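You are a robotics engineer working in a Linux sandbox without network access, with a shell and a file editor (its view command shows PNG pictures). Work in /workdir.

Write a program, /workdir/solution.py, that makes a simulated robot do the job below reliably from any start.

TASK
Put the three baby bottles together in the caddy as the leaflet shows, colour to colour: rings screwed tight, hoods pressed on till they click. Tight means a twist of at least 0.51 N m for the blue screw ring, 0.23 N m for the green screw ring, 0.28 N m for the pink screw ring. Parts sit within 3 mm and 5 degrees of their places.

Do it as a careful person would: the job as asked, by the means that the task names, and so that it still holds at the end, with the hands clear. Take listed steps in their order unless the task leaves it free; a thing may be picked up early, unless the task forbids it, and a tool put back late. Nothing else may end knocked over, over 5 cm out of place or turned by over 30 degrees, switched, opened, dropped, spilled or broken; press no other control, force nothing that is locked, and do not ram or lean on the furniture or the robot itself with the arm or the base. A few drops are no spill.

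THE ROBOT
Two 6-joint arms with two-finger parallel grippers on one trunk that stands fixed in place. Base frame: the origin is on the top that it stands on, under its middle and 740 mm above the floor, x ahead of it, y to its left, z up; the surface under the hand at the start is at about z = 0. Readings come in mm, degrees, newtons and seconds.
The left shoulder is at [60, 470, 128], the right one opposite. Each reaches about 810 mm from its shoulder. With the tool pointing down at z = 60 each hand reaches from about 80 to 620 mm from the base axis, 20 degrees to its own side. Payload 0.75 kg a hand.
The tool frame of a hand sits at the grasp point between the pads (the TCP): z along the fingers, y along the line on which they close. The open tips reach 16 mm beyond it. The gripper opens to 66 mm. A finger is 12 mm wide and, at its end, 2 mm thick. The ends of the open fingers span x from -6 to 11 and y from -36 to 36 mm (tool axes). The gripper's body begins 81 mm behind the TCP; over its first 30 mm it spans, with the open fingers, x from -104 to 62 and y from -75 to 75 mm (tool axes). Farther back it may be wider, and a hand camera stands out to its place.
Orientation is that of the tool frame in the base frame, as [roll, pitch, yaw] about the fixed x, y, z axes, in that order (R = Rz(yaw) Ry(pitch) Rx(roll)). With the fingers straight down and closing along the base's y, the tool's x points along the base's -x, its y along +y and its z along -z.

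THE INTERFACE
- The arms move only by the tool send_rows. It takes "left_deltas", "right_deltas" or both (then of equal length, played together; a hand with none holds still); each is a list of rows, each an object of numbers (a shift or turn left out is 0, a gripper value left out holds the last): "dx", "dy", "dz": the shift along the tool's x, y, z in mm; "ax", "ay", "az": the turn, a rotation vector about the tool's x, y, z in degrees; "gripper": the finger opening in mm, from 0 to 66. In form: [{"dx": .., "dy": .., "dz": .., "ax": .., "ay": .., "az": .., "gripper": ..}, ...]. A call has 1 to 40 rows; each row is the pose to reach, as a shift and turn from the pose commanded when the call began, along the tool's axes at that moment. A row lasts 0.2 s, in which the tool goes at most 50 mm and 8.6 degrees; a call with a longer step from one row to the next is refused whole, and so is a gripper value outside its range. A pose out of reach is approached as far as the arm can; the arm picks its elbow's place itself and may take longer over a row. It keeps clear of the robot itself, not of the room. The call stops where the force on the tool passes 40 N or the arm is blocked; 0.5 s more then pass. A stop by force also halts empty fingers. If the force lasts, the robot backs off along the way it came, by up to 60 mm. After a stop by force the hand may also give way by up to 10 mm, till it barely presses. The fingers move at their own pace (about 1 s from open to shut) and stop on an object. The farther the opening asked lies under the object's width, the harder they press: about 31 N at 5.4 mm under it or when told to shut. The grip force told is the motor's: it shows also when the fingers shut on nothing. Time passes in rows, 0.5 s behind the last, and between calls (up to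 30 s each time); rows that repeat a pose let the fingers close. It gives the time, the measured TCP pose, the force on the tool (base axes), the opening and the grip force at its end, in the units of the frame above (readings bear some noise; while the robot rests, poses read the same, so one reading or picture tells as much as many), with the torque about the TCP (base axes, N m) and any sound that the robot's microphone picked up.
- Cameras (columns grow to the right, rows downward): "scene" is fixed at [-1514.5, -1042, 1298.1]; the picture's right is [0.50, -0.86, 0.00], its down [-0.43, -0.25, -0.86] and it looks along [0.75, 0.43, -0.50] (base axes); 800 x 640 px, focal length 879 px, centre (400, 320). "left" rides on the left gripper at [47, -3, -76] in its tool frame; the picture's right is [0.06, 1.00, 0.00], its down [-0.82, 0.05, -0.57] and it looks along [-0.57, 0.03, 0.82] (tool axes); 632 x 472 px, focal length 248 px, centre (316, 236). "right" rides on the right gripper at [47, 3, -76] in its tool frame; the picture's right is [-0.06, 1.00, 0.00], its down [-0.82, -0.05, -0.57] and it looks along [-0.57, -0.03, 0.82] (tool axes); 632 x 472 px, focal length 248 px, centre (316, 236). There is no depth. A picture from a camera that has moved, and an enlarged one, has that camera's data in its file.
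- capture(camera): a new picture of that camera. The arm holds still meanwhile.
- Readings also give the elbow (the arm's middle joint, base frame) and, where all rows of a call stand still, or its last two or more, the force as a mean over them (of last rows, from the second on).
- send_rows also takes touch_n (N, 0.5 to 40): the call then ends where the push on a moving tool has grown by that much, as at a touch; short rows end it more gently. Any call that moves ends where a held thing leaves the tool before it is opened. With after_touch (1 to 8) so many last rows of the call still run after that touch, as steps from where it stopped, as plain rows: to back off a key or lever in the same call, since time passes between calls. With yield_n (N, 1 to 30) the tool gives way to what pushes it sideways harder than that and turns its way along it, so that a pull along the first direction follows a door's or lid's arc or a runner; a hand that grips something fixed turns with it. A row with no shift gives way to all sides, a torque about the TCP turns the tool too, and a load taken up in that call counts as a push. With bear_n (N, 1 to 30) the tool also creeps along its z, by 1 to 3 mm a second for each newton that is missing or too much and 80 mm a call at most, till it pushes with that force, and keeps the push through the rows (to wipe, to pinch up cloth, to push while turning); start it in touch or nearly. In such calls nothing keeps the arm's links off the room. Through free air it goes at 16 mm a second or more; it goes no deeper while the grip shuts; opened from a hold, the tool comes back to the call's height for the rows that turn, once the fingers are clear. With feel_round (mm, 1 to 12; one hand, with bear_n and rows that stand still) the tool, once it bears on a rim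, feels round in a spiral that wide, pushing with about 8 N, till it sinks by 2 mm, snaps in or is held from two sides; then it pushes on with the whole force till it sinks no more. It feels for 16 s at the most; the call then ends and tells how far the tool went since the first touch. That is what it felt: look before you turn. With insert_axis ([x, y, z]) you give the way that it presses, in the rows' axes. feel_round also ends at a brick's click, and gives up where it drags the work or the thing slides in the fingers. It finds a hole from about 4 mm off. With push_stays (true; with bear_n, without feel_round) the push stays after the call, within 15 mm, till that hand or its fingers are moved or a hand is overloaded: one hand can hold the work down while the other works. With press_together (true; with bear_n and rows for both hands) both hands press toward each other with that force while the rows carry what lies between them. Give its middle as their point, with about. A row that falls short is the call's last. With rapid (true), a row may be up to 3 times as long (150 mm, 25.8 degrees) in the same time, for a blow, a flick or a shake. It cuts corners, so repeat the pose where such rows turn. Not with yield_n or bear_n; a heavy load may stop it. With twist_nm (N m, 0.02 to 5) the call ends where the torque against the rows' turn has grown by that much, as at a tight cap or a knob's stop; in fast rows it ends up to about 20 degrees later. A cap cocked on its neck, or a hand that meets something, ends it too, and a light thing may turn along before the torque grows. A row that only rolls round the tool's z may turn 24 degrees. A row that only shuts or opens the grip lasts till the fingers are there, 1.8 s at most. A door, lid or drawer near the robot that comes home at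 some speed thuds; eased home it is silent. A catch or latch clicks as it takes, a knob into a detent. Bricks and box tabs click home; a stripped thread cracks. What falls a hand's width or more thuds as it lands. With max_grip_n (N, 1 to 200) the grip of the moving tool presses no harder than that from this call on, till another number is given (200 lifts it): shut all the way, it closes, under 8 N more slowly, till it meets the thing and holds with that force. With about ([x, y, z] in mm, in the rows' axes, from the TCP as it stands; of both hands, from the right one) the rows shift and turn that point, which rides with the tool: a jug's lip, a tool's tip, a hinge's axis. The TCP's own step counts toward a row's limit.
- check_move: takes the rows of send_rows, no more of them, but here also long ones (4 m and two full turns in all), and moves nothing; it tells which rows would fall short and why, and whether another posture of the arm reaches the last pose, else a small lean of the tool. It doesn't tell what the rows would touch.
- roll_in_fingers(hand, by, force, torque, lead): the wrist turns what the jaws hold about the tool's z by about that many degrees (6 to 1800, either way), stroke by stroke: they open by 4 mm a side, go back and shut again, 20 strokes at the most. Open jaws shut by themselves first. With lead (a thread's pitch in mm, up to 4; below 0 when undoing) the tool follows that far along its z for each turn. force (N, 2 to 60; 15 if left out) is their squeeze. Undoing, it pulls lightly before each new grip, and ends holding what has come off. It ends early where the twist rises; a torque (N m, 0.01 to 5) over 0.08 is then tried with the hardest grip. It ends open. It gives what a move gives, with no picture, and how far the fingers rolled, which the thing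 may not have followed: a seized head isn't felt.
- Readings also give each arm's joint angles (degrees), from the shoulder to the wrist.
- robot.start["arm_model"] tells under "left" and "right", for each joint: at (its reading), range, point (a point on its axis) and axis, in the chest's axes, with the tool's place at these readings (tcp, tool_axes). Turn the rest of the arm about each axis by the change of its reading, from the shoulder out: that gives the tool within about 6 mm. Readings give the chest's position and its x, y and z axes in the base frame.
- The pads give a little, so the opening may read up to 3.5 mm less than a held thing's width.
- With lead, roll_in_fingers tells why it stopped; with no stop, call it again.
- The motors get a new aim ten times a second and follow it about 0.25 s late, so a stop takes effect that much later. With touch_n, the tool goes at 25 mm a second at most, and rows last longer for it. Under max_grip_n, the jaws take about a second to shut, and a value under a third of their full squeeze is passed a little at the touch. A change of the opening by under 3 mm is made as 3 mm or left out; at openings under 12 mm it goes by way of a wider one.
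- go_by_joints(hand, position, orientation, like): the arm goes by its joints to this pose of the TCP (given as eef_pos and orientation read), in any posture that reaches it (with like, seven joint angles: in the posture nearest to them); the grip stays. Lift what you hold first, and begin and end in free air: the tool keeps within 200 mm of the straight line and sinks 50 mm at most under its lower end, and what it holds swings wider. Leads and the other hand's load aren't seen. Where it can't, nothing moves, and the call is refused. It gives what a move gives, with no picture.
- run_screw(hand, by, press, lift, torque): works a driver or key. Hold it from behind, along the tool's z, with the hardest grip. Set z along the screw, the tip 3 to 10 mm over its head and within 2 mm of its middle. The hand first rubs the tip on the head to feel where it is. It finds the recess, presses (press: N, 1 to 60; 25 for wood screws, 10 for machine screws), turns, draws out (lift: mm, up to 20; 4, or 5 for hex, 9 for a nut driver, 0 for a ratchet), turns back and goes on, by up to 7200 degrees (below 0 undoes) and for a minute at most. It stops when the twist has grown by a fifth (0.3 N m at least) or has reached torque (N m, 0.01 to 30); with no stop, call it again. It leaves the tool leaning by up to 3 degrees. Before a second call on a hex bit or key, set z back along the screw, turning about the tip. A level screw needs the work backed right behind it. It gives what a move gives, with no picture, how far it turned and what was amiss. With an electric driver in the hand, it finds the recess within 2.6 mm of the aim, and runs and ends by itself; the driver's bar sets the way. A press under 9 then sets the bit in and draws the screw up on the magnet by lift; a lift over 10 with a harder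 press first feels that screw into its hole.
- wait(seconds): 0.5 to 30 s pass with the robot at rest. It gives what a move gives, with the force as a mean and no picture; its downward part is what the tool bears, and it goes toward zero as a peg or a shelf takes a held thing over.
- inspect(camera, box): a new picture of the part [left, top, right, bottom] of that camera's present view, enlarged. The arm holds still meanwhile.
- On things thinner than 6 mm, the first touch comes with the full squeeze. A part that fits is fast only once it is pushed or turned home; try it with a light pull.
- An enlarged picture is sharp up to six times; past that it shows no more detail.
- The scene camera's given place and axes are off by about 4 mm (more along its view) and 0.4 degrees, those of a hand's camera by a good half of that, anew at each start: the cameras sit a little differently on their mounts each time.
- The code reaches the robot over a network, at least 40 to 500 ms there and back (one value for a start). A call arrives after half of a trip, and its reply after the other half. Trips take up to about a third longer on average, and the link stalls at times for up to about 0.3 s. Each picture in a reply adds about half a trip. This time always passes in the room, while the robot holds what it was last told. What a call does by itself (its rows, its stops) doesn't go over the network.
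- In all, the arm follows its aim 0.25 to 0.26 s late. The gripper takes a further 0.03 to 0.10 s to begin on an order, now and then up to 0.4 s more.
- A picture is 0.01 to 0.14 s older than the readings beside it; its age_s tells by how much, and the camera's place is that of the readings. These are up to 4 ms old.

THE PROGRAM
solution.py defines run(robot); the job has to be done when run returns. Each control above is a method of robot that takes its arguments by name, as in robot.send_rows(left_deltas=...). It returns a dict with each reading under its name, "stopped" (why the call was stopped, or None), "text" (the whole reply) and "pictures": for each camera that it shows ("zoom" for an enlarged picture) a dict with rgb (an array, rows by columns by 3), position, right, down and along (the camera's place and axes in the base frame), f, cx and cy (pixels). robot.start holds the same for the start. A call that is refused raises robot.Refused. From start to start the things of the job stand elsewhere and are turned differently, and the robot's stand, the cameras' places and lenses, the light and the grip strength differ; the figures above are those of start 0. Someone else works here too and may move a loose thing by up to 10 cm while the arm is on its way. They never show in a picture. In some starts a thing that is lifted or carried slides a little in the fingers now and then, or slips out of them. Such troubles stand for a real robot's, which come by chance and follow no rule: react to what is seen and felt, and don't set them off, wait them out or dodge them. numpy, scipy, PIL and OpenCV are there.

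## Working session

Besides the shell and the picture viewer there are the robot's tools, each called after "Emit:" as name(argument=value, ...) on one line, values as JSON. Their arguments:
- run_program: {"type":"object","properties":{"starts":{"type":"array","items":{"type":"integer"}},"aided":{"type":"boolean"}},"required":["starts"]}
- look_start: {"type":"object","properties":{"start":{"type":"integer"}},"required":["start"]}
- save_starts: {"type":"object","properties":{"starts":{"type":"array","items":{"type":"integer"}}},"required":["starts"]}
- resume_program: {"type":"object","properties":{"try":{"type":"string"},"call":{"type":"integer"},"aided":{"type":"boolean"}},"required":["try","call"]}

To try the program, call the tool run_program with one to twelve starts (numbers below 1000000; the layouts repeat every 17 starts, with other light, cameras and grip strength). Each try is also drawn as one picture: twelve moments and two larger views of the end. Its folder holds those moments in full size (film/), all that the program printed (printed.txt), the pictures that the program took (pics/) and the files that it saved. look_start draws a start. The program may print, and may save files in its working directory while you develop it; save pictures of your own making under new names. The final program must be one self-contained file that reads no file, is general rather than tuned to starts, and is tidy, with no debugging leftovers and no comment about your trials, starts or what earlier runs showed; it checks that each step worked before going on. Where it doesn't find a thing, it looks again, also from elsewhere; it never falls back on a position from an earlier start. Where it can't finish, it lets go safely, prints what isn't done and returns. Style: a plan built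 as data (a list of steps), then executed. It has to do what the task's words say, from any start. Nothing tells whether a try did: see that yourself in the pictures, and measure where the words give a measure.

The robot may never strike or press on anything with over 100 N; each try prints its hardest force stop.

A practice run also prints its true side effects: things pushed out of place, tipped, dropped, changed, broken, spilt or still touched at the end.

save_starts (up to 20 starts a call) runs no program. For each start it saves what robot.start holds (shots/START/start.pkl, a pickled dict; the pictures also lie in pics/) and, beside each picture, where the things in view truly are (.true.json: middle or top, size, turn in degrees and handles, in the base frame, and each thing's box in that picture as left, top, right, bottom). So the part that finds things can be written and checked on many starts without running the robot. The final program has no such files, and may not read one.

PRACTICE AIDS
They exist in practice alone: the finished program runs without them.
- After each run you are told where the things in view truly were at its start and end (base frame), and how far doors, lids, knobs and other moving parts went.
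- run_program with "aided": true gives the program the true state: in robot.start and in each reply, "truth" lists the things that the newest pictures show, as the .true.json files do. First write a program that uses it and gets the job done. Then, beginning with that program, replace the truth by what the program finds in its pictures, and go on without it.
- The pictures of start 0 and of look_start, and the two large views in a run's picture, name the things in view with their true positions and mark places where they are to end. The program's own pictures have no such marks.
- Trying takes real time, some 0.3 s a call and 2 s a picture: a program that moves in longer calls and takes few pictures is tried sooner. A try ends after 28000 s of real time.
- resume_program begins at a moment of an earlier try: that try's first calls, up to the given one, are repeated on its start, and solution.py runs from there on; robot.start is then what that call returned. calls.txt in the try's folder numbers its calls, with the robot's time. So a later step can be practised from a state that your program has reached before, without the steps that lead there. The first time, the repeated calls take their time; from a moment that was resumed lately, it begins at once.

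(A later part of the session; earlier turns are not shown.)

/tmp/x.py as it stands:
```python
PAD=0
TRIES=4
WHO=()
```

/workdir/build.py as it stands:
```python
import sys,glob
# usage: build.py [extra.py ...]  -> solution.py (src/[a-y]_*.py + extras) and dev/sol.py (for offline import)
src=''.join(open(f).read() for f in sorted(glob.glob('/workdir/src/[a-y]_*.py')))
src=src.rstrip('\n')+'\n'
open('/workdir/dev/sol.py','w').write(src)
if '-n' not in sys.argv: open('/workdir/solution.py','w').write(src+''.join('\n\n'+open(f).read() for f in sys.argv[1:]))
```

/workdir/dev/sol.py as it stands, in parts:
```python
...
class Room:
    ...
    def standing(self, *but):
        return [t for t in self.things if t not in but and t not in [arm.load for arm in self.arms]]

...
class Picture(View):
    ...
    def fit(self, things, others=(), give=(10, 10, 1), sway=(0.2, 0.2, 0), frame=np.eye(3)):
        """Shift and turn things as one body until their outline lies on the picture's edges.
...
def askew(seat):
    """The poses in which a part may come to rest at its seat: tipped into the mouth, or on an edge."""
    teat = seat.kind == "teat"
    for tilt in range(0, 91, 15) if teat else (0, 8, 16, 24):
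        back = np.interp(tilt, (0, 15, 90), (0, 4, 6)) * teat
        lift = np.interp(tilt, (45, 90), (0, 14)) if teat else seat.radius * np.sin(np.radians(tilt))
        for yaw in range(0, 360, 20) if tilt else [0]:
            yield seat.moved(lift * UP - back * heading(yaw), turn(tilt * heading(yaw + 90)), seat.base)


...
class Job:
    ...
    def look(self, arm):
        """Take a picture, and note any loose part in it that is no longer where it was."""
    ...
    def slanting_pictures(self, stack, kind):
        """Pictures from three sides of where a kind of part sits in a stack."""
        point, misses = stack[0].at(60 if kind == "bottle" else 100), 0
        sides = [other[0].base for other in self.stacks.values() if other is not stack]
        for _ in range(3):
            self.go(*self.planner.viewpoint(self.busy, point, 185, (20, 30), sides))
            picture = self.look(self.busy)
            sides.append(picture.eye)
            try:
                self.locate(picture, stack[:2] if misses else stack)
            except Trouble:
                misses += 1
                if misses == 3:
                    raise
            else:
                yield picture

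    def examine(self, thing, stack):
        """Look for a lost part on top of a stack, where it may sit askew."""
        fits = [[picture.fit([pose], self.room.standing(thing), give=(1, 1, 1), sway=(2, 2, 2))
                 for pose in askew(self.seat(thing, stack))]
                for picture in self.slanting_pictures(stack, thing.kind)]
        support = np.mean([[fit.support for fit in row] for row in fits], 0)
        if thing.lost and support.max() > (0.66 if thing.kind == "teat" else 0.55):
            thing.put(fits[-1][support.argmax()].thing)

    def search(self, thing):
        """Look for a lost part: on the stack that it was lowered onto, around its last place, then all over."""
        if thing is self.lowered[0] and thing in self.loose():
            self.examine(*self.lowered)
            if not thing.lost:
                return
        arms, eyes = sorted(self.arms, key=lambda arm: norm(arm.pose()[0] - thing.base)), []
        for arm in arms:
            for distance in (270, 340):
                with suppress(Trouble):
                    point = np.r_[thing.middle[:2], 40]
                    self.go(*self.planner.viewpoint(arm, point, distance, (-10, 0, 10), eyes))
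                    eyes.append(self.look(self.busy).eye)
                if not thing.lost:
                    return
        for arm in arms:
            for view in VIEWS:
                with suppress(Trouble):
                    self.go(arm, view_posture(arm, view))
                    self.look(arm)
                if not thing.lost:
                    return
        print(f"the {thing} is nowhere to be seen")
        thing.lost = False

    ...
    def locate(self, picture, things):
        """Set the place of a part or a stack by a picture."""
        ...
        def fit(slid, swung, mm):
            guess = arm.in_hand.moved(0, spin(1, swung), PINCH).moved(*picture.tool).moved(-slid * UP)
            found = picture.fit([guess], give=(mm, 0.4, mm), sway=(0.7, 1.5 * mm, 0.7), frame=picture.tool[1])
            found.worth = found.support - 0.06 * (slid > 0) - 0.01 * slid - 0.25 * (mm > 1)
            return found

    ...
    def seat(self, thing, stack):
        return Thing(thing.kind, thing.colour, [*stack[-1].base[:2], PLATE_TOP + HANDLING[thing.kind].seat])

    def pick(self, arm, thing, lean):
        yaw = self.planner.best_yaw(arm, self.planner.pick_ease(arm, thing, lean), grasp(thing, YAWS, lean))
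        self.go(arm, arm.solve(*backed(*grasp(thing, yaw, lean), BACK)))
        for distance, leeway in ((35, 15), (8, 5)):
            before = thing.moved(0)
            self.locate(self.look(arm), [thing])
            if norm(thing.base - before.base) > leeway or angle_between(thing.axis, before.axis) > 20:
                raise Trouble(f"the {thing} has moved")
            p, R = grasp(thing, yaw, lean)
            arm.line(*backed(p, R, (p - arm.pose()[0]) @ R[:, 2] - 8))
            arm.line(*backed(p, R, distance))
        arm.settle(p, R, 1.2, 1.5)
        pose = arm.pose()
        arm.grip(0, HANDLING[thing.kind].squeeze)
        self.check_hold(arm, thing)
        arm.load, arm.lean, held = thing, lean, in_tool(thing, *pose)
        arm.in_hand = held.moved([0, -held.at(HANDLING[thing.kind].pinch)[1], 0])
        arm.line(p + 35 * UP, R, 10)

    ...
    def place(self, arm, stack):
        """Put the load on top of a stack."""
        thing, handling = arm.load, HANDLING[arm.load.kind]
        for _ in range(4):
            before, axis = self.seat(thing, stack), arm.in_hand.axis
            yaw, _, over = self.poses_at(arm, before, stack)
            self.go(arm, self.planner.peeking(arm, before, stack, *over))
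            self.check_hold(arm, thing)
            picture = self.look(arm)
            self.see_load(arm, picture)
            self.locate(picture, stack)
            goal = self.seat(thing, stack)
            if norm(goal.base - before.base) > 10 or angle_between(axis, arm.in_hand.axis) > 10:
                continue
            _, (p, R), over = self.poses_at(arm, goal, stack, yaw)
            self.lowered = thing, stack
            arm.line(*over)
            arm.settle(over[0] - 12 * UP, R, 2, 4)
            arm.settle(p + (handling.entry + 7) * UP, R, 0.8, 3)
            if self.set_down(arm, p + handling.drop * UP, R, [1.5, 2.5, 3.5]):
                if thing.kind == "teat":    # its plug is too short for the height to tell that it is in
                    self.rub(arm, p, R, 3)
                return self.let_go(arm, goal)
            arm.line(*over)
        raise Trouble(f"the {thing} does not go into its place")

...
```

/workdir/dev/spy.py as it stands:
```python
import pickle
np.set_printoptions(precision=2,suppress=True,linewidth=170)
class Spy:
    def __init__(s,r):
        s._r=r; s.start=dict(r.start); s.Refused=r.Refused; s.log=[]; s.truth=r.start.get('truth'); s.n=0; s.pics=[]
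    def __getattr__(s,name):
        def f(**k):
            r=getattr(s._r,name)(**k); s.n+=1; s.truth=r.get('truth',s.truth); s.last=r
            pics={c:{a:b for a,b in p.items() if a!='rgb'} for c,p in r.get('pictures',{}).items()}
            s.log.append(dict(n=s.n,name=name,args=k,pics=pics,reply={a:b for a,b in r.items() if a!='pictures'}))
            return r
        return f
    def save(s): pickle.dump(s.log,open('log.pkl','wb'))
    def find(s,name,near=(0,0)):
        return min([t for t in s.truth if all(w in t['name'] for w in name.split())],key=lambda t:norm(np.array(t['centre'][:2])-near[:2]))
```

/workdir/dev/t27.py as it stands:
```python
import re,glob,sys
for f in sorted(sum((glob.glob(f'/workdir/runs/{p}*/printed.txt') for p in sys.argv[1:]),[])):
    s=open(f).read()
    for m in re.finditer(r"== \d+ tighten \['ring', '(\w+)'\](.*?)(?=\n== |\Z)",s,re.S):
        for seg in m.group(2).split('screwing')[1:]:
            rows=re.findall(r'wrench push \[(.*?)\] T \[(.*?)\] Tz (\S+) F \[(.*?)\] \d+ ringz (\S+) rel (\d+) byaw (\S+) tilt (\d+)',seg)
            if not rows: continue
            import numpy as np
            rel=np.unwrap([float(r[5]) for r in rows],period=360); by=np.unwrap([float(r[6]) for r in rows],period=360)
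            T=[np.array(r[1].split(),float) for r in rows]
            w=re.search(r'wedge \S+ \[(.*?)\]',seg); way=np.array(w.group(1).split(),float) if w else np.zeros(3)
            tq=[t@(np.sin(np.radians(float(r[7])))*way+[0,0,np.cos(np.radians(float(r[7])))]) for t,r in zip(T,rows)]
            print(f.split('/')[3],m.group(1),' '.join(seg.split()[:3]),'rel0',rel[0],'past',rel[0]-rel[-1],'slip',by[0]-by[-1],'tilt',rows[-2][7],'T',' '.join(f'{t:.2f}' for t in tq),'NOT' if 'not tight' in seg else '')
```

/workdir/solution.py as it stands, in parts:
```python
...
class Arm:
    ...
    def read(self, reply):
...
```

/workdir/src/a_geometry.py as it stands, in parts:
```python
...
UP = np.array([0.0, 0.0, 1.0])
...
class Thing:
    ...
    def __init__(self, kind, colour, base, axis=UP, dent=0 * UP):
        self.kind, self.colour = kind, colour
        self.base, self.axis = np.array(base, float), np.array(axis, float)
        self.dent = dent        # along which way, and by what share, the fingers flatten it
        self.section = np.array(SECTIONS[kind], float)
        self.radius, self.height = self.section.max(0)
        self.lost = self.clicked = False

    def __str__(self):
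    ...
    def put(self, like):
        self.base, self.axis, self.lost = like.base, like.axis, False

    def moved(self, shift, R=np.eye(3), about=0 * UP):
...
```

```bash
cd /workdir && cat > /tmp/e1.py <<'EOF'
import sys; sys.path.insert(0,'dev'); from ed import *
sub('a_geometry.py','''        self.lost = self.clicked = False
''','''        self.under = []         # the stack on which it sits askew
        self.lost = self.clicked = False
''')
sub('a_geometry.py','''        self.base, self.axis, self.lost = like.base, like.axis, False
''','''        self.base, self.axis, self.under, self.lost = like.base, like.axis, [], False
''')
sub('f_job.py','''self.locate(picture, stack[:2] if misses else stack)''','''self.locate(picture, stack)''')
cut('f_job.py','''        fits = [[picture.fit([pose], self.room.standing(thing), give=(1, 1, 1)''','''    def search(''','''        poses = lambda: list(askew(self.seat(thing, stack)))
        thing.base, thing.axis = poses()[0].base, UP
        fits = [[picture.fit([pose], self.room.standing(thing), give=(1, 1, 1), sway=(2, 2, 2)) for pose in poses()]
                for picture in self.slanting_pictures(stack, thing.kind)]
        support = np.mean([[fit.support for fit in row] for row in fits], 0)
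        if thing.lost and support.max() > (0.66 if thing.kind == "teat" else 0.55):
            thing.put(poses()[support.argmax()])
            thing.under = list(stack)

''')
sub('f_job.py','''if teat else seat.radius * np.sin(np.radians(tilt))''','''if teat else 0.6 * seat.radius * np.sin(np.radians(tilt))''')
sub('f_job.py','''for tilt in range(0, 91, 15) if teat else (0, 8, 16, 24):''','''for tilt in range(0, 91, 15) if teat else range(0, 29, 7):''')
sub('f_job.py','''            self.locate(self.look(arm), [thing])
''','''            self.locate(self.look(arm), [thing, *thing.under])
''')
EOF
python3 /tmp/e1.py && python3 build.py -n && awk 'length>120' dev/sol.py; ls /tmp/t*.py /tmp/*.py 2>/dev/null | head -40; cat runs/061_start212/printed.txt | head -40
```

```text
/tmp/a.py
/tmp/e.py
/tmp/e1.py
/tmp/ed.py
/tmp/l.py
/tmp/l2.py
/tmp/nopad.py
/tmp/state.py
/tmp/v1.py
/tmp/v2.py
/tmp/x.py
tighten ring blue: the right hand was stopped: out of reach
tighten ring blue: the blue ring is not tight
tighten ring blue: the right hand was stopped: out of reach
tighten ring blue: the right hand was stopped: out of reach
put hood green: the green hood has moved
put hood green: the hood does not sit in its place
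put hood green: the green hood is not where it was
put hood green: the green hood is not where it was
put hood green: the green cup is not where it was
put hood green: the green cup is not where it was
put hood green: the green cup is not where it was
put hood green: the green cup is not where it was
not done: put hood green, press hood green, put hood pink, press hood pink
```

```bash
cd /workdir && echo "TRIES=6" > /tmp/x.py && python3 build.py dev/spy.py dev/h1.py /tmp/x.py && python3 -c "import ast;ast.parse(open('/workdir/solution.py').read())"
```

```text
(no output)
```

Emit:
run_program(starts=[227,212,217,125,127,132], aided=true)

```text
start 227: the program ran to its end; ended at 1117 s after 661 calls; force stops 0; side effects: none; picture: runs/063_start227/film.png
truly, at the start (base frame, mm): bottle caddy middle [195.0, 26.0, 17.0], turned -13.0 degrees; blue baby bottle middle [288.0, -187.0, 53.0], turned 160.0 degrees; bottle teat middle [97.0, 305.0, 20.0], turned -95.0 degrees; green baby bottle middle [322.0, -86.0, 53.0], turned -101.0 degrees; bottle teat middle [432.0, 434.0, 20.0], turned -22.0 degrees; pink baby bottle middle [230.0, -85.0, 53.0], turned 168.0 degrees; bottle teat middle [115.0, 141.0, 20.0], turned -78.0 degrees; blue screw ring middle [344.0, 363.0, 8.0], turned -40.0 degrees; blue bottle hood middle [197.0, 143.0, 26.0], turned 103.0 degrees; green screw ring middle [369.0, 124.0, 8.0], turned -7.0 degrees; green bottle hood middle [152.0, -266.0, 26.0], turned 47.0 degrees; pink screw ring middle [287.0, 169.0, 8.0], turned 9.0 degrees; pink bottle hood middle [108.0, -149.0, 26.0], turned 94.0 degrees; baby bottle leaflet middle [575.0, 49.0, 133.0], turned -101.0 degrees
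truly, at the end (base frame, mm): bottle caddy middle [229.0, 29.0, 17.0], turned -36.0 degrees; blue baby bottle middle [160.0, 78.0, 63.0], turned 114.0 degrees; green baby bottle middle [229.0, 29.0, 63.0], turned 149.0 degrees; bottle teat middle [297.0, -22.0, 132.0], turned 100.0 degrees; pink baby bottle middle [297.0, -21.0, 63.0], turned 54.0 degrees; blue bottle hood middle [160.0, 78.0, 135.0], turned 12.0 degrees; green screw ring middle [229.0, 29.0, 113.0], turned 13.0 degrees; green bottle hood middle [229.0, 29.0, 135.0], turned 24.0 degrees; pink screw ring middle [297.0, -21.0, 113.0], turned 45.0 degrees; pink bottle hood middle [297.0, -21.0, 135.0], turned 61.0 degrees
...................................................................................................................................................................................................................................................................................................................................................................................................................................................................................................................................................................................................................................................................................................................................................................................................................................................................................................................................................................................................................................................................................................................................................................................................................................................................................................................................................................................................................................................................................................................................................................................................................................................................................................................................................................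.......................................................................................................................................................................................................................................................................................................................................................................................................................................................................................................................................................................................................................................................................................................................................................
RESULT DONE calls 661 real 1748 ['1@95 caddy has not followed the hand']

start 212: the program ran to its end; ended at 1128 s after 651 calls; force stops 0; side effects: none; picture: runs/063_start212/film.png
truly, at the start (base frame, mm): bottle caddy middle [191.0, -36.0, 17.0], turned 21.0 degrees; blue baby bottle middle [186.0, -220.0, 53.0], turned 80.0 degrees; bottle teat middle [399.0, 19.0, 20.0], turned -14.0 degrees; green baby bottle middle [377.0, -104.0, 53.0], turned 134.0 degrees; bottle teat middle [377.0, 528.0, 20.0], turned -21.0 degrees; pink baby bottle middle [157.0, -364.0, 53.0], turned 44.0 degrees; bottle teat middle [223.0, 390.0, 20.0], turned 0.0 degrees; blue screw ring middle [303.0, 288.0, 8.0], turned 6.0 degrees; blue bottle hood middle [210.0, 164.0, 26.0], turned -117.0 degrees; green screw ring middle [212.0, 296.0, 8.0], turned -103.0 degrees; green bottle hood middle [306.0, -291.0, 26.0], turned 94.0 degrees; pink screw ring middle [407.0, 214.0, 8.0], turned 68.0 degrees; pink bottle hood middle [506.0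, -252.0, 26.0], turned 108.0 degrees; baby bottle leaflet middle [608.0, 52.0, 133.0], turned -84.0 degrees
truly, at the end (base frame, mm): bottle caddy middle [223.0, -35.0, 17.0], turned 38.0 degrees; blue baby bottle middle [157.0, -86.0, 63.0], turned -60.0 degrees; green baby bottle middle [223.0, -35.0, 63.0], turned 62.0 degrees; pink baby bottle middle [290.0, 17.0, 63.0], turned 92.0 degrees; blue screw ring middle [157.0, -86.0, 113.0], turned 124.0 degrees; blue bottle hood middle [157.0, -86.0, 135.0], turned -147.0 degrees; green bottle hood middle [223.0, -35.0, 135.0], turned 96.0 degrees; pink screw ring middle [290.0, 17.0, 113.0], turned 80.0 degrees; pink bottle hood middle [290.0, 17.0, 135.0], turned 49.0 degrees
...................................................................................................................................................................................................................................................................................................................................................................................................................................................................................................................................................................................................................................................................................................................................................................................................................................................................................................................................................................................................................................................................................................................................................................................................................................................................................................................................................................................................................................................................................................................................................................................................................................................................................................................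.............................................................................................................................................................................................................................................................................................................................................................................................................................................................................................................................................................................................................................................................................................................................................................................................................................................
RESULT DONE calls 651 real 1871 []

start 217: the program ran to its end; ended at 1047 s after 617 calls; force stops 6, the hardest at 44 N; side effects: bb hood blue is still touched; picture: runs/063_start217/film.png
truly, at the start (base frame, mm): bottle caddy middle [204.0, 47.0, 17.0], turned -21.0 degrees; blue baby bottle middle [283.0, -308.0, 53.0], turned -162.0 degrees; bottle teat middle [162.0, 235.0, 20.0], turned 166.0 degrees; green baby bottle middle [263.0, -187.0, 53.0], turned -17.0 degrees; bottle teat middle [239.0, 344.0, 20.0], turned -116.0 degrees; pink baby bottle middle [511.0, -331.0, 53.0], turned 70.0 degrees; bottle teat middle [353.0, 456.0, 20.0], turned 84.0 degrees; blue screw ring middle [414.0, 131.0, 8.0], turned 5.0 degrees; blue bottle hood middle [357.0, -121.0, 26.0], turned 53.0 degrees; green screw ring middle [236.0, 198.0, 8.0], turned 34.0 degrees; green bottle hood middle [122.0, -274.0, 26.0], turned 126.0 degrees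; pink screw ring middle [427.0, 211.0, 8.0], turned 81.0 degrees; pink bottle hood middle [430.0, 41.0, 26.0], turned -51.0 degrees; baby bottle leaflet middle [605.0, 73.0, 133.0], turned -90.0 degrees
truly, at the end (base frame, mm): bottle caddy middle [235.0, 56.0, 17.0], turned -45.0 degrees; blue baby bottle middle [176.0, 114.0, 63.0], turned 103.0 degrees; green baby bottle middle [234.0, 56.0, 63.0], turned -136.0 degrees; bottle teat middle [235.0, 56.0, 132.0], turned 166.0 degrees; pink baby bottle middle [295.0, -5.0, 63.0], turned 45.0 degrees; bottle teat middle [295.0, -5.0, 132.0], turned -153.0 degrees; blue screw ring middle [176.0, 113.0, 113.0], turned 72.0 degrees; blue bottle hood middle [181.0, 104.0, 139.0], turned 76.0 degrees; green screw ring middle [234.0, 56.0, 113.0], turned 68.0 degrees; green bottle hood middle [122.0, -274.0, 26.0], turned 126.0 degrees; pink screw ring middle [295.0, -5.0, 113.0], turned 45.0 degrees; pink bottle hood middle [430.0, 41.0, 26.0], turned -51.0 degrees; baby bottle leaflet middle [605.0, 73.0, 133.0], turned -90.0 degrees
............................................................................................................................................................................................................................................................................................................................................................................................................................................................................................................................................................................................................................................................................................................................................................................................................................................................................................................................................................................................................................................................................................................................................................................................................................................................................................................................................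......................................................................................................................................................................................................................................................................................................................................................................................................................................................................................................................................................................................................................................................................................................................................................................................................
RESULT 15 calls 617 real 1789 ['15@556 left hand was stopped: stopped in row 3 (left hand): the', '15@569 left hand was stopped: stopped in row 3 (left hand): the', '15@581 left hand was stopped: stopped in row 3 (left hand): the', '15@593 left hand was stopped: stopped in row 3 (left hand): the', '15@605 left hand was stopped: stopped in row 3 (left hand): the', '15@617 left hand was stopped: stopped in row 3 (left hand): the']

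start 125: the program ran to its end; ended at 1149 s after 668 calls; force stops 0; side effects: none; picture: runs/063_start125/film.png
truly, at the start (base frame, mm): bottle caddy middle [195.0, 26.0, 17.0], turned -13.0 degrees; blue baby bottle middle [288.0, -187.0, 53.0], turned 160.0 degrees; bottle teat middle [97.0, 305.0, 20.0], turned -95.0 degrees; green baby bottle middle [322.0, -86.0, 53.0], turned -101.0 degrees; bottle teat middle [432.0, 434.0, 20.0], turned -22.0 degrees; pink baby bottle middle [230.0, -85.0, 53.0], turned 168.0 degrees; bottle teat middle [115.0, 141.0, 20.0], turned -78.0 degrees; blue screw ring middle [344.0, 363.0, 8.0], turned -40.0 degrees; blue bottle hood middle [197.0, 143.0, 26.0], turned 103.0 degrees; green screw ring middle [369.0, 124.0, 8.0], turned -7.0 degrees; green bottle hood middle [152.0, -266.0, 26.0], turned 47.0 degrees; pink screw ring middle [287.0, 169.0, 8.0], turned 9.0 degrees; pink bottle hood middle [108.0, -149.0, 26.0], turned 94.0 degrees; baby bottle leaflet middle [575.0, 49.0, 133.0], turned -101.0 degrees
truly, at the end (base frame, mm): bottle caddy middle [222.0, 26.0, 17.0], turned -33.0 degrees; blue baby bottle middle [151.0, 72.0, 63.0], turned 73.0 degrees; green baby bottle middle [221.0, 25.0, 63.0], turned 152.0 degrees; pink baby bottle middle [292.0, -20.0, 63.0], turned 50.0 degrees; blue bottle hood middle [151.0, 72.0, 135.0], turned 91.0 degrees; green screw ring middle [221.0, 25.0, 113.0], turned 19.0 degrees; green bottle hood middle [221.0, 25.0, 135.0], turned 21.0 degrees; pink screw ring middle [292.0, -20.0, 113.0], turned 140.0 degrees; pink bottle hood middle [292.0, -20.0, 135.0], turned 63.0 degrees
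................................................................................................................................................................................................................................................................................................................................................................................................................................................................................................................................................................................................................................................................................................................................................................................................................................................................................................................................................................................................................................................................................................................................................................................................................................................................................................................................................................................................................................................................................................................................................................................................................................................................................................................................................................................................................................................................................................................................................................................................................................................................................................................................................................................................................................................................................................................................................................................................................................................................................................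................................................................
RESULT DONE calls 668 real 2109 []

start 127: the program ran to its end; ended at 979 s after 649 calls; force stops 0; side effects: none; picture: runs/063_start127/film.png
truly, at the start (base frame, mm): bottle caddy middle [191.0, -36.0, 17.0], turned 21.0 degrees; blue baby bottle middle [186.0, -220.0, 53.0], turned 80.0 degrees; bottle teat middle [399.0, 19.0, 20.0], turned -14.0 degrees; green baby bottle middle [377.0, -104.0, 53.0], turned 134.0 degrees; bottle teat middle [377.0, 528.0, 20.0], turned -21.0 degrees; pink baby bottle middle [157.0, -364.0, 53.0], turned 44.0 degrees; bottle teat middle [223.0, 390.0, 20.0], turned 0.0 degrees; blue screw ring middle [303.0, 288.0, 8.0], turned 6.0 degrees; blue bottle hood middle [210.0, 164.0, 26.0], turned -117.0 degrees; green screw ring middle [212.0, 296.0, 8.0], turned -103.0 degrees; green bottle hood middle [306.0, -291.0, 26.0], turned 94.0 degrees; pink screw ring middle [407.0, 214.0, 8.0], turned 68.0 degrees; pink bottle hood middle [506.0, -252.0, 26.0], turned 108.0 degrees; baby bottle leaflet middle [608.0, 52.0, 133.0], turned -84.0 degrees
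truly, at the end (base frame, mm): bottle caddy middle [225.0, -34.0, 17.0], turned 38.0 degrees; blue baby bottle middle [159.0, -86.0, 63.0], turned -50.0 degrees; green baby bottle middle [225.0, -35.0, 63.0], turned 54.0 degrees; pink baby bottle middle [291.0, 18.0, 63.0], turned 72.0 degrees; blue screw ring middle [159.0, -86.0, 113.0], turned -162.0 degrees; blue bottle hood middle [159.0, -86.0, 135.0], turned -139.0 degrees; green bottle hood middle [225.0, -35.0, 135.0], turned 93.0 degrees; pink screw ring middle [291.0, 18.0, 113.0], turned 92.0 degrees; pink bottle hood middle [291.0, 18.0, 135.0], turned 56.0 degrees
...............................................................................................................................................................................................................................................................................................................................................................................................................................................................................................................................................................................................................................................................................................................................................................................................................................................................................................................................................................................................................................................................................................................................................................................................................................................................................................................................................................................................................................................................................................................................................................................................................................................................................................................................................................................................................................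...........................................................................................................................................................................................................................................................................................................................................................................................................................................................................................................................................................................................................................................
RESULT DONE calls 649 real 1646 ['1@69 caddy has not followed the hand', '6@203 teat has moved', '6@209 teat has moved']

start 132: the program ran to its end; ended at 906 s after 587 calls; force stops 0; side effects: none; picture: runs/063_start132/film.png
truly, at the start (base frame, mm): bottle caddy middle [204.0, 47.0, 17.0], turned -21.0 degrees; blue baby bottle middle [283.0, -308.0, 53.0], turned -162.0 degrees; bottle teat middle [162.0, 235.0, 20.0], turned 166.0 degrees; green baby bottle middle [263.0, -187.0, 53.0], turned -17.0 degrees; bottle teat middle [239.0, 344.0, 20.0], turned -116.0 degrees; pink baby bottle middle [511.0, -331.0, 53.0], turned 70.0 degrees; bottle teat middle [353.0, 456.0, 20.0], turned 84.0 degrees; blue screw ring middle [414.0, 131.0, 8.0], turned 5.0 degrees; blue bottle hood middle [357.0, -121.0, 26.0], turned 53.0 degrees; green screw ring middle [236.0, 198.0, 8.0], turned 34.0 degrees; green bottle hood middle [122.0, -274.0, 26.0], turned 126.0 degrees; pink screw ring middle [427.0, 211.0, 8.0], turned 81.0 degrees; pink bottle hood middle [430.0, 41.0, 26.0], turned -51.0 degrees; baby bottle leaflet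 middle [605.0, 73.0, 133.0], turned -90.0 degrees
truly, at the end (base frame, mm): bottle caddy middle [234.0, 54.0, 17.0], turned -41.0 degrees; blue baby bottle middle [171.0, 110.0, 63.0], turned 105.0 degrees; green baby bottle middle [233.0, 54.0, 63.0], turned -132.0 degrees; pink baby bottle middle [297.0, -1.0, 63.0], turned 17.0 degrees; blue bottle hood middle [171.0, 110.0, 135.0], turned 83.0 degrees; green screw ring middle [233.0, 54.0, 113.0], turned 71.0 degrees; green bottle hood middle [233.0, 54.0, 135.0], turned 30.0 degrees; pink screw ring middle [297.0, -1.0, 113.0], turned 39.0 degrees; pink bottle hood middle [297.0, -1.0, 135.0], turned 30.0 degrees
................................................................................................................................................................................................................................................................................................................................................................................................................................................................................................................................................................................................................................................................................................................................................................................................................................................................................................................................................................................................................................................................................................................................................................................................................................................................................................................................................................................................................................................................................................................................................................................................................................................................................................................................................................................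................................................................................................................................................................................................................................................................................................................................................................................................................................................................................................................................................................................................................................................................................................................................................................................
RESULT DONE calls 587 real 1520 []
```

```bash
cd /workdir && grep -v '^\.\.\.' runs/063_start217/printed.txt | sed -n '/== 14/,$p' | cut -c1-220 | head -70; python3 dev/t27.py 063
```

```text
== 14 put ['hood', 'blue'] n=468 real 1324
  [474] fit hood locate sup 0.99 seen 1.00 d [ 2.5  1.7 -1.6] -> [ 360.6 -117.7   23.5] tilt 0.0 | [357.0, -121.0, 26.0] yaw 53.0 tilt 0
  [477] fit hood locate sup 0.94 seen 1.00 d [ 0.1 -0.2 -1.5] -> [ 360.7 -117.8   23.6] tilt 0.0 | [357.0, -121.0, 26.0] yaw 53.0 tilt 0
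  [482] picked blue hood right lean 30 gap 43.2 | [360.0, -121.0, 61.0] yaw 52.0 tilt 0
  [485] fit hood see_load sup 0.86 seen 0.76 d [-0.2  1.   1.1] -> [180.9 111.3 199.9] tilt 2.3 | [178.0, 109.0, 202.0] yaw 81.0 tilt 0
  [485] fit hood see_load sup 0.35 seen 0.79 d [ 0.2 -0.5  0. ] -> [181.4 109.8 196.4] tilt 0.4 | [178.0, 109.0, 202.0] yaw 81.0 tilt 0
  [485] fit hood see_load sup 0.32 seen 0.79 d [-0.7  0.1  1.7] -> [180.5 110.5 195.5] tilt 1.2 | [178.0, 109.0, 202.0] yaw 81.0 tilt 0
  [485] fit hood see_load sup 0.25 seen 0.79 d [-0.9 -0.3  1.9] -> [180.3 110.1 193.3] tilt 0.8 | [178.0, 109.0, 202.0] yaw 81.0 tilt 0
  [485] fit hood see_load sup 0.14 seen 0.80 d [-0.3  0.3  0.4] -> [180.9 110.6 189.3] tilt 0.4 | [178.0, 109.0, 202.0] yaw 81.0 tilt 0
  [485] load [180.9 111.3 199.9] tilt 2.3 gap 43.2
  [485] fit ring locate sup 0.80 seen 0.62 d [-0.5  5.9 -1.1] -> [177.5 117.4 111.9] tilt 0.1 | [175.0, 116.0, 113.0] yaw 75.0 tilt 0
  [489] down 3 at [175.8 119.2 122.1] F [ 4.1  9.9 11.4] | [177.0, 115.0, 147.0] yaw 81.0 tilt 1
  [490] down 3 at [174.7 120.5 120.6] F [-0.7 -2.   9.6] | [176.0, 115.0, 146.0] yaw 80.0 tilt 3
  [492] down 2 at [174.1 120.2 120.2] F [ 5.1 11.7 12.9] | [176.0, 115.0, 146.0] yaw 80.0 tilt 4
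  [494] down 2 at [176.1 119.2 119.9] F [ 5.4 17.2 10. ] | [178.0, 114.0, 146.0] yaw 79.0 tilt 6
  [496] down 2 at [174.6 120.1 119.8] F [ 3.7 12.5 13.9] | [176.0, 114.0, 145.0] yaw 79.0 tilt 6
  [500] fit hood see_load sup 0.79 seen 0.76 d [ 0.1 -0.2  0.2] -> [180.9 116.3 198.3] tilt 2.2 | [179.0, 113.0, 201.0] yaw 79.0 tilt 5
  [500] fit hood see_load sup 0.78 seen 0.76 d [-0.  -0.   2.5] -> [180.7 116.5 198.1] tilt 2.3 | [179.0, 113.0, 201.0] yaw 79.0 tilt 5
  [500] fit hood see_load sup 0.26 seen 0.79 d [-0.9 -0.8 -0.1] -> [179.9 115.7 193. ] tilt 0.5 | [179.0, 113.0, 201.0] yaw 79.0 tilt 5
  [500] fit hood see_load sup 0.25 seen 0.80 d [-0.5  0.7  1.1] -> [180.2 117.2 191.7] tilt 0.8 | [179.0, 113.0, 201.0] yaw 79.0 tilt 5
  [500] fit hood see_load sup 0.12 seen 0.80 d [0.  0.2 0.6] -> [180.8 116.8 188.8] tilt 0.2 | [179.0, 113.0, 201.0] yaw 79.0 tilt 5
  [500] load [180.9 116.3 198.3] tilt 2.2 gap 49.3
  [500] fit ring locate sup 0.74 seen 0.64 d [ 1.2 -1.  -1.1] -> [178.7 116.5 111.9] tilt 0.1 | [176.0, 115.0, 113.0] yaw 72.0 tilt 0
  [504] down 3 at [178.5 116.5 121.8] F [3.  7.9 5.4] | [180.0, 111.0, 147.0] yaw 80.0 tilt 3
  [505] down 3 at [175.8 119.6 120.3] F [ 4.6 15.5 15.1] | [178.0, 114.0, 146.0] yaw 79.0 tilt 4
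  [507] down 2 at [176.6 118.2 120.3] F [ 4.8 10.8 13.8] | [178.0, 113.0, 146.0] yaw 79.0 tilt 4
  [509] down 2 at [176.2 119.6 120.6] F [ 5.4 15.6 15.6] | [178.0, 114.0, 146.0] yaw 79.0 tilt 4
  [511] down 2 at [174.9 119.7 120.3] F [ 4.6 15.6 15.9] | [177.0, 114.0, 146.0] yaw 79.0 tilt 4
  [515] fit hood see_load sup 0.81 seen 0.76 d [ 0.1 -0.3 -0. ] -> [182.1 114.8 199.3] tilt 1.6 | [180.0, 111.0, 202.0] yaw 79.0 tilt 3
  [515] fit hood see_load sup 0.80 seen 0.76 d [ 0.  -0.1  2.3] -> [182. 115. 199.] tilt 1.7 | [180.0, 111.0, 202.0] yaw 79.0 tilt 3
  [515] fit hood see_load sup 0.61 seen 0.77 d [-1.1  1.2  2.6] -> [180.9 116.2 196.9] tilt 1.0 | [180.0, 111.0, 202.0] yaw 79.0 tilt 3
  [515] fit hood see_load sup 0.27 seen 0.79 d [-0.1  0.4  0.4] -> [181.8 115.4 192.1] tilt 0.5 | [180.0, 111.0, 202.0] yaw 79.0 tilt 3
  [515] fit hood see_load sup 0.15 seen 0.80 d [-0.2  0.4  0.1] -> [181.7 115.4 189.3] tilt 0.1 | [180.0, 111.0, 202.0] yaw 79.0 tilt 3
  [515] load [182.1 114.8 199.3] tilt 1.6 gap 49.3
  [515] fit ring locate sup 0.80 seen 0.60 d [-0.3  0.1 -1.2] -> [178.4 116.6 111.8] tilt 0.1 | [176.0, 115.0, 113.0] yaw 73.0 tilt 0
  [522] down 3 at [178.  116.4 120.7] F [ 5.9 20.6  7.1] | [179.0, 112.0, 146.0] yaw 79.0 tilt 2
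  [523] down 2 at [177.1 117.8 120.8] F [ 2.2  6.7 12.3] | [179.0, 113.0, 146.0] yaw 79.0 tilt 2
  [525] down 2 at [176.3 118.4 121. ] F [ 3.   6.3 13.4] | [178.0, 113.0, 147.0] yaw 79.0 tilt 3
  [527] down 2 at [175.5 118.8 120.8] F [ 0.3  2.6 10.1] | [177.0, 114.0, 147.0] yaw 79.0 tilt 3
  [529] down 2 at [176.3 117.1 120.7] F [ 5.  22.7  6.5] | [178.0, 112.0, 146.0] yaw 79.0 tilt 3
  [533] fit hood see_load sup 0.81 seen 0.75 d [ 0.1 -0.3  0.1] -> [182.3 114.4 196. ] tilt 0.9 | [180.0, 111.0, 199.0] yaw 79.0 tilt 1
  [533] fit hood see_load sup 0.77 seen 0.76 d [-0.  -0.   2.2] -> [182.1 114.6 195.7] tilt 0.9 | [180.0, 111.0, 199.0] yaw 79.0 tilt 1
  [533] fit hood see_load sup 0.58 seen 0.76 d [-0.8  0.9  3.1] -> [181.3 115.6 194. ] tilt 0.8 | [180.0, 111.0, 199.0] yaw 79.0 tilt 1
  [533] fit hood see_load sup 0.28 seen 0.79 d [-0.   0.2 -0. ] -> [182.1 114.9 188.4] tilt 0.3 | [180.0, 111.0, 199.0] yaw 79.0 tilt 1
  [533] fit hood see_load sup 0.18 seen 0.79 d [-0.2  0.5  0.3] -> [182.  115.1 186.2] tilt 0.3 | [180.0, 111.0, 199.0] yaw 79.0 tilt 1
  [533] load [182.3 114.4 196. ] tilt 0.9 gap 49.3
  [533] fit ring locate sup 0.79 seen 0.60 d [-0.  -0.3 -1.3] -> [178.4 116.3 111.7] tilt 0.1 | [176.0, 115.0, 113.0] yaw 72.0 tilt 0
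  [537] down 3 at [177.7 116.9 120.8] F [ 6.9 25.6  4.8] | [179.0, 112.0, 147.0] yaw 79.0 tilt 1
  [538] down 2 at [175.8 118.7 120.9] F [ 5.6 15.5 17. ] | [177.0, 114.0, 146.0] yaw 79.0 tilt 1
  [540] down 2 at [176.4 118.  117.1] F [ -4.9 -15.    0.8] | [179.0, 110.0, 143.0] yaw 76.0 tilt 13
  [542] placed blue hood at [178.1 116.2 134.1] | [180.0, 105.0, 139.0] yaw 77.0 tilt 20
  [545] fit hood locate sup 0.59 seen 1.00 d [-0.5  0.7 -0.8] -> [178.  116.8 133.3] tilt 0.2 | [180.0, 105.0, 139.0] yaw 77.0 tilt 20
  [545] fit hood check_top sup 0.47 seen 0.98 d [ 0.7  0.  -4.2] -> [178.3 116.9 129.9] tilt 3.7 | [180.0, 105.0, 139.0] yaw 77.0 tilt 20
== 15 press ['hood', 'blue'] n=545 real 1583
  [545] pressing left yaw 290.0 lean 0
  [551] fit hood locate sup 0.52 seen 1.00 d [-0.9 -2.   0.4] -> [176.9 115.  134.5] tilt 0.1 | [180.0, 105.0, 139.0] yaw 77.0 tilt 20
  [554] press -10.0 F [ 1.9 -6.7 31.6] at [178.2 110.4 182.6] 
  [555] press -16.0 F [ 1.6 -7.7 37.5] at [178.2 111.  182.4] 
  [556] HEARD None STOP stopped in row 3 (left hand): the force on the tool passed its limit at 40 N (the readings are from after the stop); the commanded pose is now the measured one
TROUBLE 556 the left hand was stopped: stopped in row 3 (left hand): the force on the tool passed its limit at 40 N (the readings are from after the stop); the commanded pose is now the measured one
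  [559] pressing left yaw 320.0 lean 0
  [563] fit hood locate sup 0.53 seen 1.00 d [ 0.3 -0.1  1.1] -> [176.8 114.7 135.2] tilt 0.1 | [180.0, 105.0, 139.0] yaw 77.0 tilt 19
  [566] press -10.0 F [ 2.  -7.3 29.3] at [179.6 112.1 183.3] 
  [567] press -16.0 F [ 1.6 -8.2 35.6] at [179.6 112.4 183.2] 
  [568] press -22.0 F [ 0.2 -1.2 38.2] at [179.6 112.6 183. ] 
  [569] HEARD None STOP stopped in row 3 (left hand): the force on the tool passed its limit at 44 N (the readings are from after the stop); the commanded pose is now the measured one
TROUBLE 569 the left hand was stopped: stopped in row 3 (left hand): the force on the tool passed its limit at 44 N (the readings are from after the stop); the commanded pose is now the measured one
  [572] pressing left yaw 330.0 lean 0
  [576] fit hood locate sup 0.50 seen 1.00 d [-0.2 -0.1  0.3] -> [176.4 114.4 134.4] tilt 0.2 | [180.0, 105.0, 139.0] yaw 77.0 tilt 19
  [579] press -10.0 F [ 3.1 -5.8 30.1] at [180.4 111.8 183.1] 
063_start125 blue left lean 10 rel0 31.0 past 7.0 slip 1.0 tilt 13 T -0.02 0.21 0.44 0.70 0.75 0.78 -0.04 
063_start125 green right lean 0 rel0 232.0 past 5.0 slip 4.0 tilt 12 T -0.00 -0.07 0.31 0.29 0.38 0.44 -0.02 
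063_start125 pink right lean 0 rel0 96.0 past 5.0 slip 1.0 tilt 11 T 0.03 0.09 0.32 0.41 0.51 -0.00 
063_start127 blue right lean -10 rel0 257.0 past 8.0 slip 8.0 tilt 13 T -0.06 0.00 0.31 0.42 0.47 0.61 0.61 0.06 -0.02 -0.20 0.69 0.82 0.06 
063_start127 green right lean 0 rel0 339.0 past 5.0 slip 1.0 tilt 12 T -0.02 -0.12 0.36 0.38 0.42 0.04 
063_start127 pink left lean 0 rel0 26.0 past 6.0 slip 7.0 tilt 12 T -0.01 -0.07 0.22 0.40 0.46 0.47 0.39 0.49 -0.01 
063_start132 blue left lean 0 rel0 56.0 past 9.0 slip 1.0 tilt 13 T -0.02 0.03 0.27 0.51 0.71 0.83 0.02 
063_start132 green left lean 0 rel0 207.0 past 4.0 slip 1.0 tilt 12 T -0.02 0.16 0.27 0.39 0.54 -0.01 
063_start132 pink left lean 0 rel0 28.0 past 6.0 slip 0.0 tilt 12 T -0.02 0.07 0.35 0.40 0.52 0.05 
063_start212 blue right lean -10 rel0 193.0 past 9.0 slip 13.0 tilt 13 T -0.10 -0.09 0.28 0.38 0.47 0.52 0.07 -0.03 -0.08 0.77 0.89 0.07 
063_start212 green right lean 0 rel0 327.0 past 4.0 slip 1.0 tilt 12 T -0.01 -0.11 0.26 0.31 0.39 0.42 0.05 
063_start212 pink left lean 0 rel0 355.0 past 7.0 slip 2.0 tilt 11 T 0.04 -0.16 0.24 0.37 0.44 0.44 0.45 0.63 0.04 
063_start217 blue left lean 0 rel0 339.0 past 10.0 slip 4.0 tilt 13 T -0.06 0.07 0.24 0.41 0.64 0.55 0.67 0.85 0.02 
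063_start217 green left lean 0 rel0 209.0 past 6.0 slip 2.0 tilt 12 T 0.02 0.03 0.16 0.39 0.47 -0.02 
063_start217 pink left lean 0 rel0 6.0 past 5.0 slip 4.0 tilt 13 T -0.03 -0.09 0.18 0.32 0.44 0.51 0.04 
063_start227 blue left lean -10 rel0 309.0 past 10.0 slip 18.0 tilt 13 T 0.09 0.17 0.41 0.48 0.58 0.64 0.59 0.46 -0.11 0.09 0.15 0.57 0.71 0.72 0.68 0.61 0.86 -0.12 
063_start227 green left lean 0 rel0 229.0 past 5.0 slip 5.0 tilt 10 T -0.02 0.06 0.23 0.37 0.31 0.33 0.42 0.00 
063_start227 pink right lean 0 rel0 357.0 past 6.0 slip 2.0 tilt 12 T 0.02 0.14 0.24 0.40 0.52 0.04 
```

View /workdir/runs/063_start217/film.png

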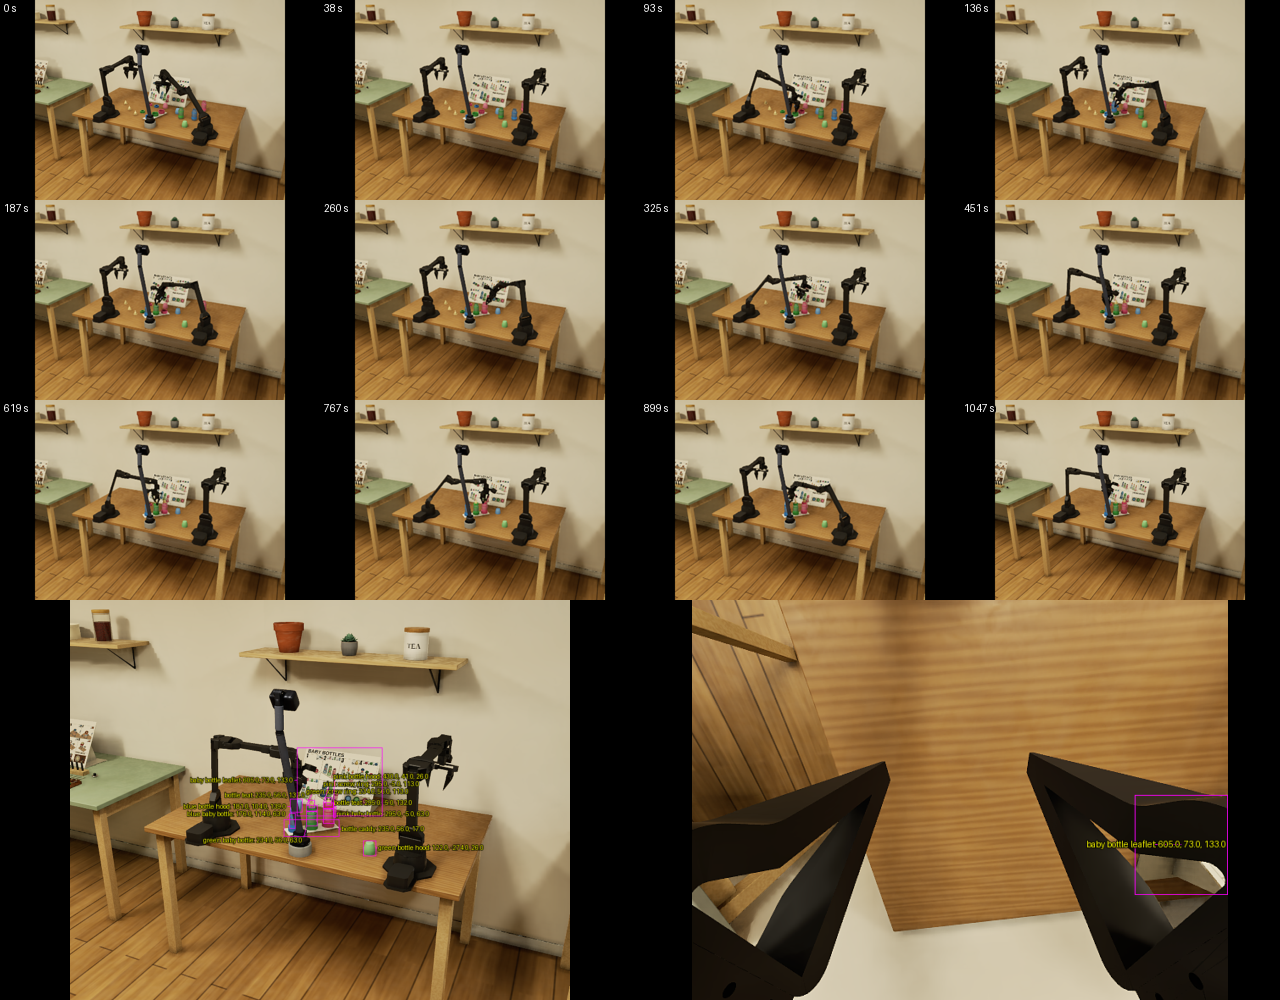

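```bash
cd /workdir && cat > dev/t37.py <<'EOF'
import re,glob,sys,numpy as np
# per placement: lean, hand, reach, number of downs, true offset at first contact, check_top support
num=lambda s:[float(x) for x in re.findall(r'-?\d+\.?\d*',s)]
kind=sys.argv[1]
for f in sorted(glob.glob('/workdir/runs/0[456]*/printed.txt')):
    if int(f.split('/')[-2][:3])<int(sys.argv[2]): continue
    txt=open(f).read()
    for sec in txt.split('== ')[1:]:
        head=sec.split('\n')[0]
        if f"put ['{kind}'" not in head: continue
        pk=re.findall(r'picked \w* ?'+kind+r' (\w+) lean (-?\d+) gap ([\d.]+)',sec)
        if not pk: continue
        lines=sec.split('\n'); last=max(i for i,l in enumerate(lines) if 'picked' in l)
        L=lines[last:]
        loc=[l for l in L if 'locate' in l]; dn=[l for l in L if ' down ' in l]; ct=[l for l in L if 'check_top' in l]; pl=[l for l in L if 'placed' in l]
        if not loc or not dn or '|' not in dn[0] or '?' in dn[0]+loc[0]: continue
        T=np.array(num(loc[0].split('|')[1])[:3]); H=num(dn[0].split('|')[1])
        sh=np.array([60,470 if pk[-1][0]=='left' else -470]); v=T[:2]-sh; r=np.hypot(*v); u=v/r
        d=np.array(H[:2])-T[:2]
        print(f.split('/')[-2],head.split()[3][1:-2],pk[-1],f'reach {r:.0f} downs {len(dn)} off rad {d@u:.1f} tan {np.cross(u,d):.1f} tilt {H[4]:.0f}', 'end',pl[-1].split('|')[1][-8:] if pl else '', 'ct',[num(c.split('sup')[1])[0] for c in ct])
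EOF
python3 dev/t37.py hood 50 2>/dev/null
```

```text
050_start136 blue ('left', '40', '43.2') reach 338 downs 2 off rad 0.0 tan 0.0 tilt 2 end 0 tilt 0 ct [0.8]
050_start136 green ('right', '30', '42.4') reach 554 downs 2 off rad 0.2 tan -1.0 tilt 1 end 0 tilt 0 ct [0.8]
050_start136 pink ('right', '-40', '43.2') reach 470 downs 2 off rad 1.2 tan -0.8 tilt 0 end 0 tilt 0 ct [0.79]
050_start137 blue ('right', '10', '42.6') reach 422 downs 2 off rad 0.8 tan -0.6 tilt 0 end 0 tilt 0 ct [0.78]
050_start137 green ('right', '10', '44.1') reach 486 downs 2 off rad 1.4 tan 0.0 tilt 0 end 0 tilt 0 ct [0.91]
050_start137 pink ('right', '10', '42.9') reach 554 downs 2 off rad 0.0 tan 0.0 tilt 0 end 0 tilt 0 ct [0.77]
050_start138 blue ('left', '10', '43.7') reach 500 downs 2 off rad -0.3 tan 1.4 tilt 1 end 0 tilt 0 ct [0.83]
050_start138 green ('right', '10', '43.0') reach 507 downs 3 off rad -0.2 tan 2.2 tilt 0 end 0 tilt 0 ct [0.79]
050_start138 pink ('right', '10', '43.2') reach 438 downs 2 off rad 1.0 tan 2.0 tilt 0 end 0 tilt 0 ct [0.81]
050_start140 blue ('right', '10', '42.7') reach 505 downs 2 off rad -1.4 tan 0.3 tilt 0 end 0 tilt 0 ct [0.72]
050_start140 green ('right', '10', '43.0') reach 564 downs 1 off rad -0.9 tan -0.5 tilt 1 end 0 tilt 0 ct [0.86]
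050_start140 pink ('right', '30', '42.1') reach 630 downs 1 off rad -2.8 tan -1.2 tilt 1 end 0 tilt 0 ct [0.77]
050_start142 blue ('left', '30', '42.8') reach 427 downs 2 off rad 1.1 tan 0.9 tilt 0 end 0 tilt 0 ct [0.76]
050_start142 green ('right', '10', '42.2') reach 517 downs 3 off rad 1.1 tan -3.9 tilt 0 end 0 tilt 0 ct [0.68]
050_start142 pink ('right', '20', '43.2') reach 526 downs 3 off rad 0.8 tan -1.8 tilt 0 end 0 tilt 0 ct [0.69]
050_start148 blue ('right', '10', '42.2') reach 509 downs 2 off rad -1.4 tan 0.3 tilt 1 end 0 tilt 0 ct [0.8]
050_start148 green ('right', '-20', '43.2') reach 477 downs 2 off rad -0.9 tan -0.4 tilt 0 end 0 tilt 0 ct [0.77]
050_start148 pink ('right', '10', '42.7') reach 458 downs 2 off rad -1.9 tan -0.5 tilt 1 end 0 tilt 0 ct [0.79]
051_start141 blue ('left', '10', '43.4') reach 434 downs 2 off rad 0.6 tan 0.8 tilt 0 end 0 tilt 0 ct [0.8]
051_start141 green ('right', '20', '43.7') reach 577 downs 2 off rad 0.9 tan 0.5 tilt 0 end 0 tilt 0 ct [0.76]
051_start141 pink ('right', '10', '43.7') reach 502 downs 2 off rad 0.0 tan 0.0 tilt 0 end 0 tilt 0 ct [0.81]
051_start143 blue ('right', '10', '43.8') reach 498 downs 2 off rad -1.4 tan 0.3 tilt 0 end 0 tilt 0 ct [0.77]
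051_start143 green ('right', '20', '42.8') reach 422 downs 2 off rad 0.6 tan -0.8 tilt 1 end 0 tilt 0 ct [0.75]
051_start143 pink ('right', '-30', '43.3') reach 352 downs 2 off rad -1.4 tan -1.4 tilt 1 end 0 tilt 0 ct [0.77]
051_start146 blue ('right', '10', '43.0') reach 480 downs 2 off rad -0.6 tan 0.8 tilt 1 end 0 tilt 0 ct [0.76]
051_start146 green ('right', '10', '43.2') reach 432 downs 2 off rad 0.4 tan 1.4 tilt 0 end 0 tilt 0 ct [0.75]
051_start159 blue ('left', '30', '43.8') reach 428 downs 2 off rad 0.0 tan 0.0 tilt 0 end 0 tilt 0 ct [0.78]
051_start159 green ('right', '10', '42.9') reach 516 downs 4 off rad 2.0 tan -3.6 tilt 2 end 0 tilt 0 ct [0.7]
051_start159 pink ('right', '20', '43.8') reach 525 downs 4 off rad 2.6 tan -1.0 tilt 1 end 0 tilt 0 ct [0.96]
054_start146 pink ('right', '0', '43.5') reach 392 downs 2 off rad 3.2 tan 0.0 tilt 1 end 0 tilt 0 ct [0.74]
055_start151 blue ('right', '10', '43.0') reach 480 downs 2 off rad 1.5 tan -1.3 tilt 0 end 0 tilt 0 ct [0.69]
055_start151 green ('right', '10', '42.8') reach 463 downs 2 off rad 2.7 tan -1.6 tilt 1 end 0 tilt 0 ct [0.7]
055_start151 pink ('right', '10', '42.4') reach 463 downs 3 off rad 1.5 tan -2.6 tilt 1 end 0 tilt 0 ct [0.76]
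063_start125 blue ('left', '20', '43.2') reach 408 downs 2 off rad -1.0 tan 0.2 tilt 1 end 0 tilt 0 ct [0.74]
063_start125 green ('right', '10', '42.0') reach 521 downs 10 off rad -2.9 tan -0.9 tilt 0 end 0 tilt 0 ct [0.76]
063_start125 pink ('right', '20', '43.2') reach 506 downs 2 off rad -0.5 tan 0.9 tilt 1 end 0 tilt 0 ct [0.72]
063_start127 blue ('left', '30', '42.9') reach 566 downs 2 off rad 0.2 tan 1.0 tilt 1 end 0 tilt 0 ct [0.79]
063_start127 green ('right', '10', '42.2') reach 465 downs 2 off rad 0.4 tan -0.9 tilt 2 end 0 tilt 0 ct [0.78]
063_start127 pink ('right', '10', '42.9') reach 539 downs 2 off rad 1.8 tan -1.4 tilt 1 end 0 tilt 0 ct [0.81]
063_start132 blue ('right', '30', '43.1') reach 590 downs 4 off rad 0.4 tan -2.0 tilt 2 end 0 tilt 0 ct [0.82]
063_start132 green ('right', '10', '43.6') reach 553 downs 2 off rad -1.6 tan -1.6 tilt 0 end 0 tilt 0 ct [0.81]
063_start132 pink ('left', '10', '42.9') reach 527 downs 2 off rad -0.9 tan 0.4 tilt 1 end 0 tilt 0 ct [0.81]
063_start212 blue ('left', '30', '42.9') reach 565 downs 2 off rad 0.2 tan 1.0 tilt 1 end 0 tilt 0 ct [0.87]
063_start212 green ('right', '10', '42.3') reach 465 downs 2 off rad 0.0 tan 0.0 tilt 0 end 0 tilt 0 ct [0.78]
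063_start212 pink ('right', '10', '42.9') reach 539 downs 2 off rad 0.4 tan -0.9 tilt 1 end 0 tilt 0 ct [0.78]
063_start217 blue ('right', '30', '43.2') reach 597 downs 18 off rad -0.6 tan -2.2 tilt 1 end  tilt 20 ct [0.47]
063_start227 blue ('left', '10', '43.5') reach 404 downs 2 off rad -0.5 tan 2.2 tilt 0 end 0 tilt 0 ct [0.78]
063_start227 green ('right', '10', '42.7') reach 527 downs 2 off rad -1.3 tan 0.6 tilt 1 end 0 tilt 0 ct [0.75]
063_start227 pink ('right', '20', '44.0') reach 508 downs 2 off rad -1.4 tan 0.4 tilt 0 end 0 tilt 0 ct [0.76]
```

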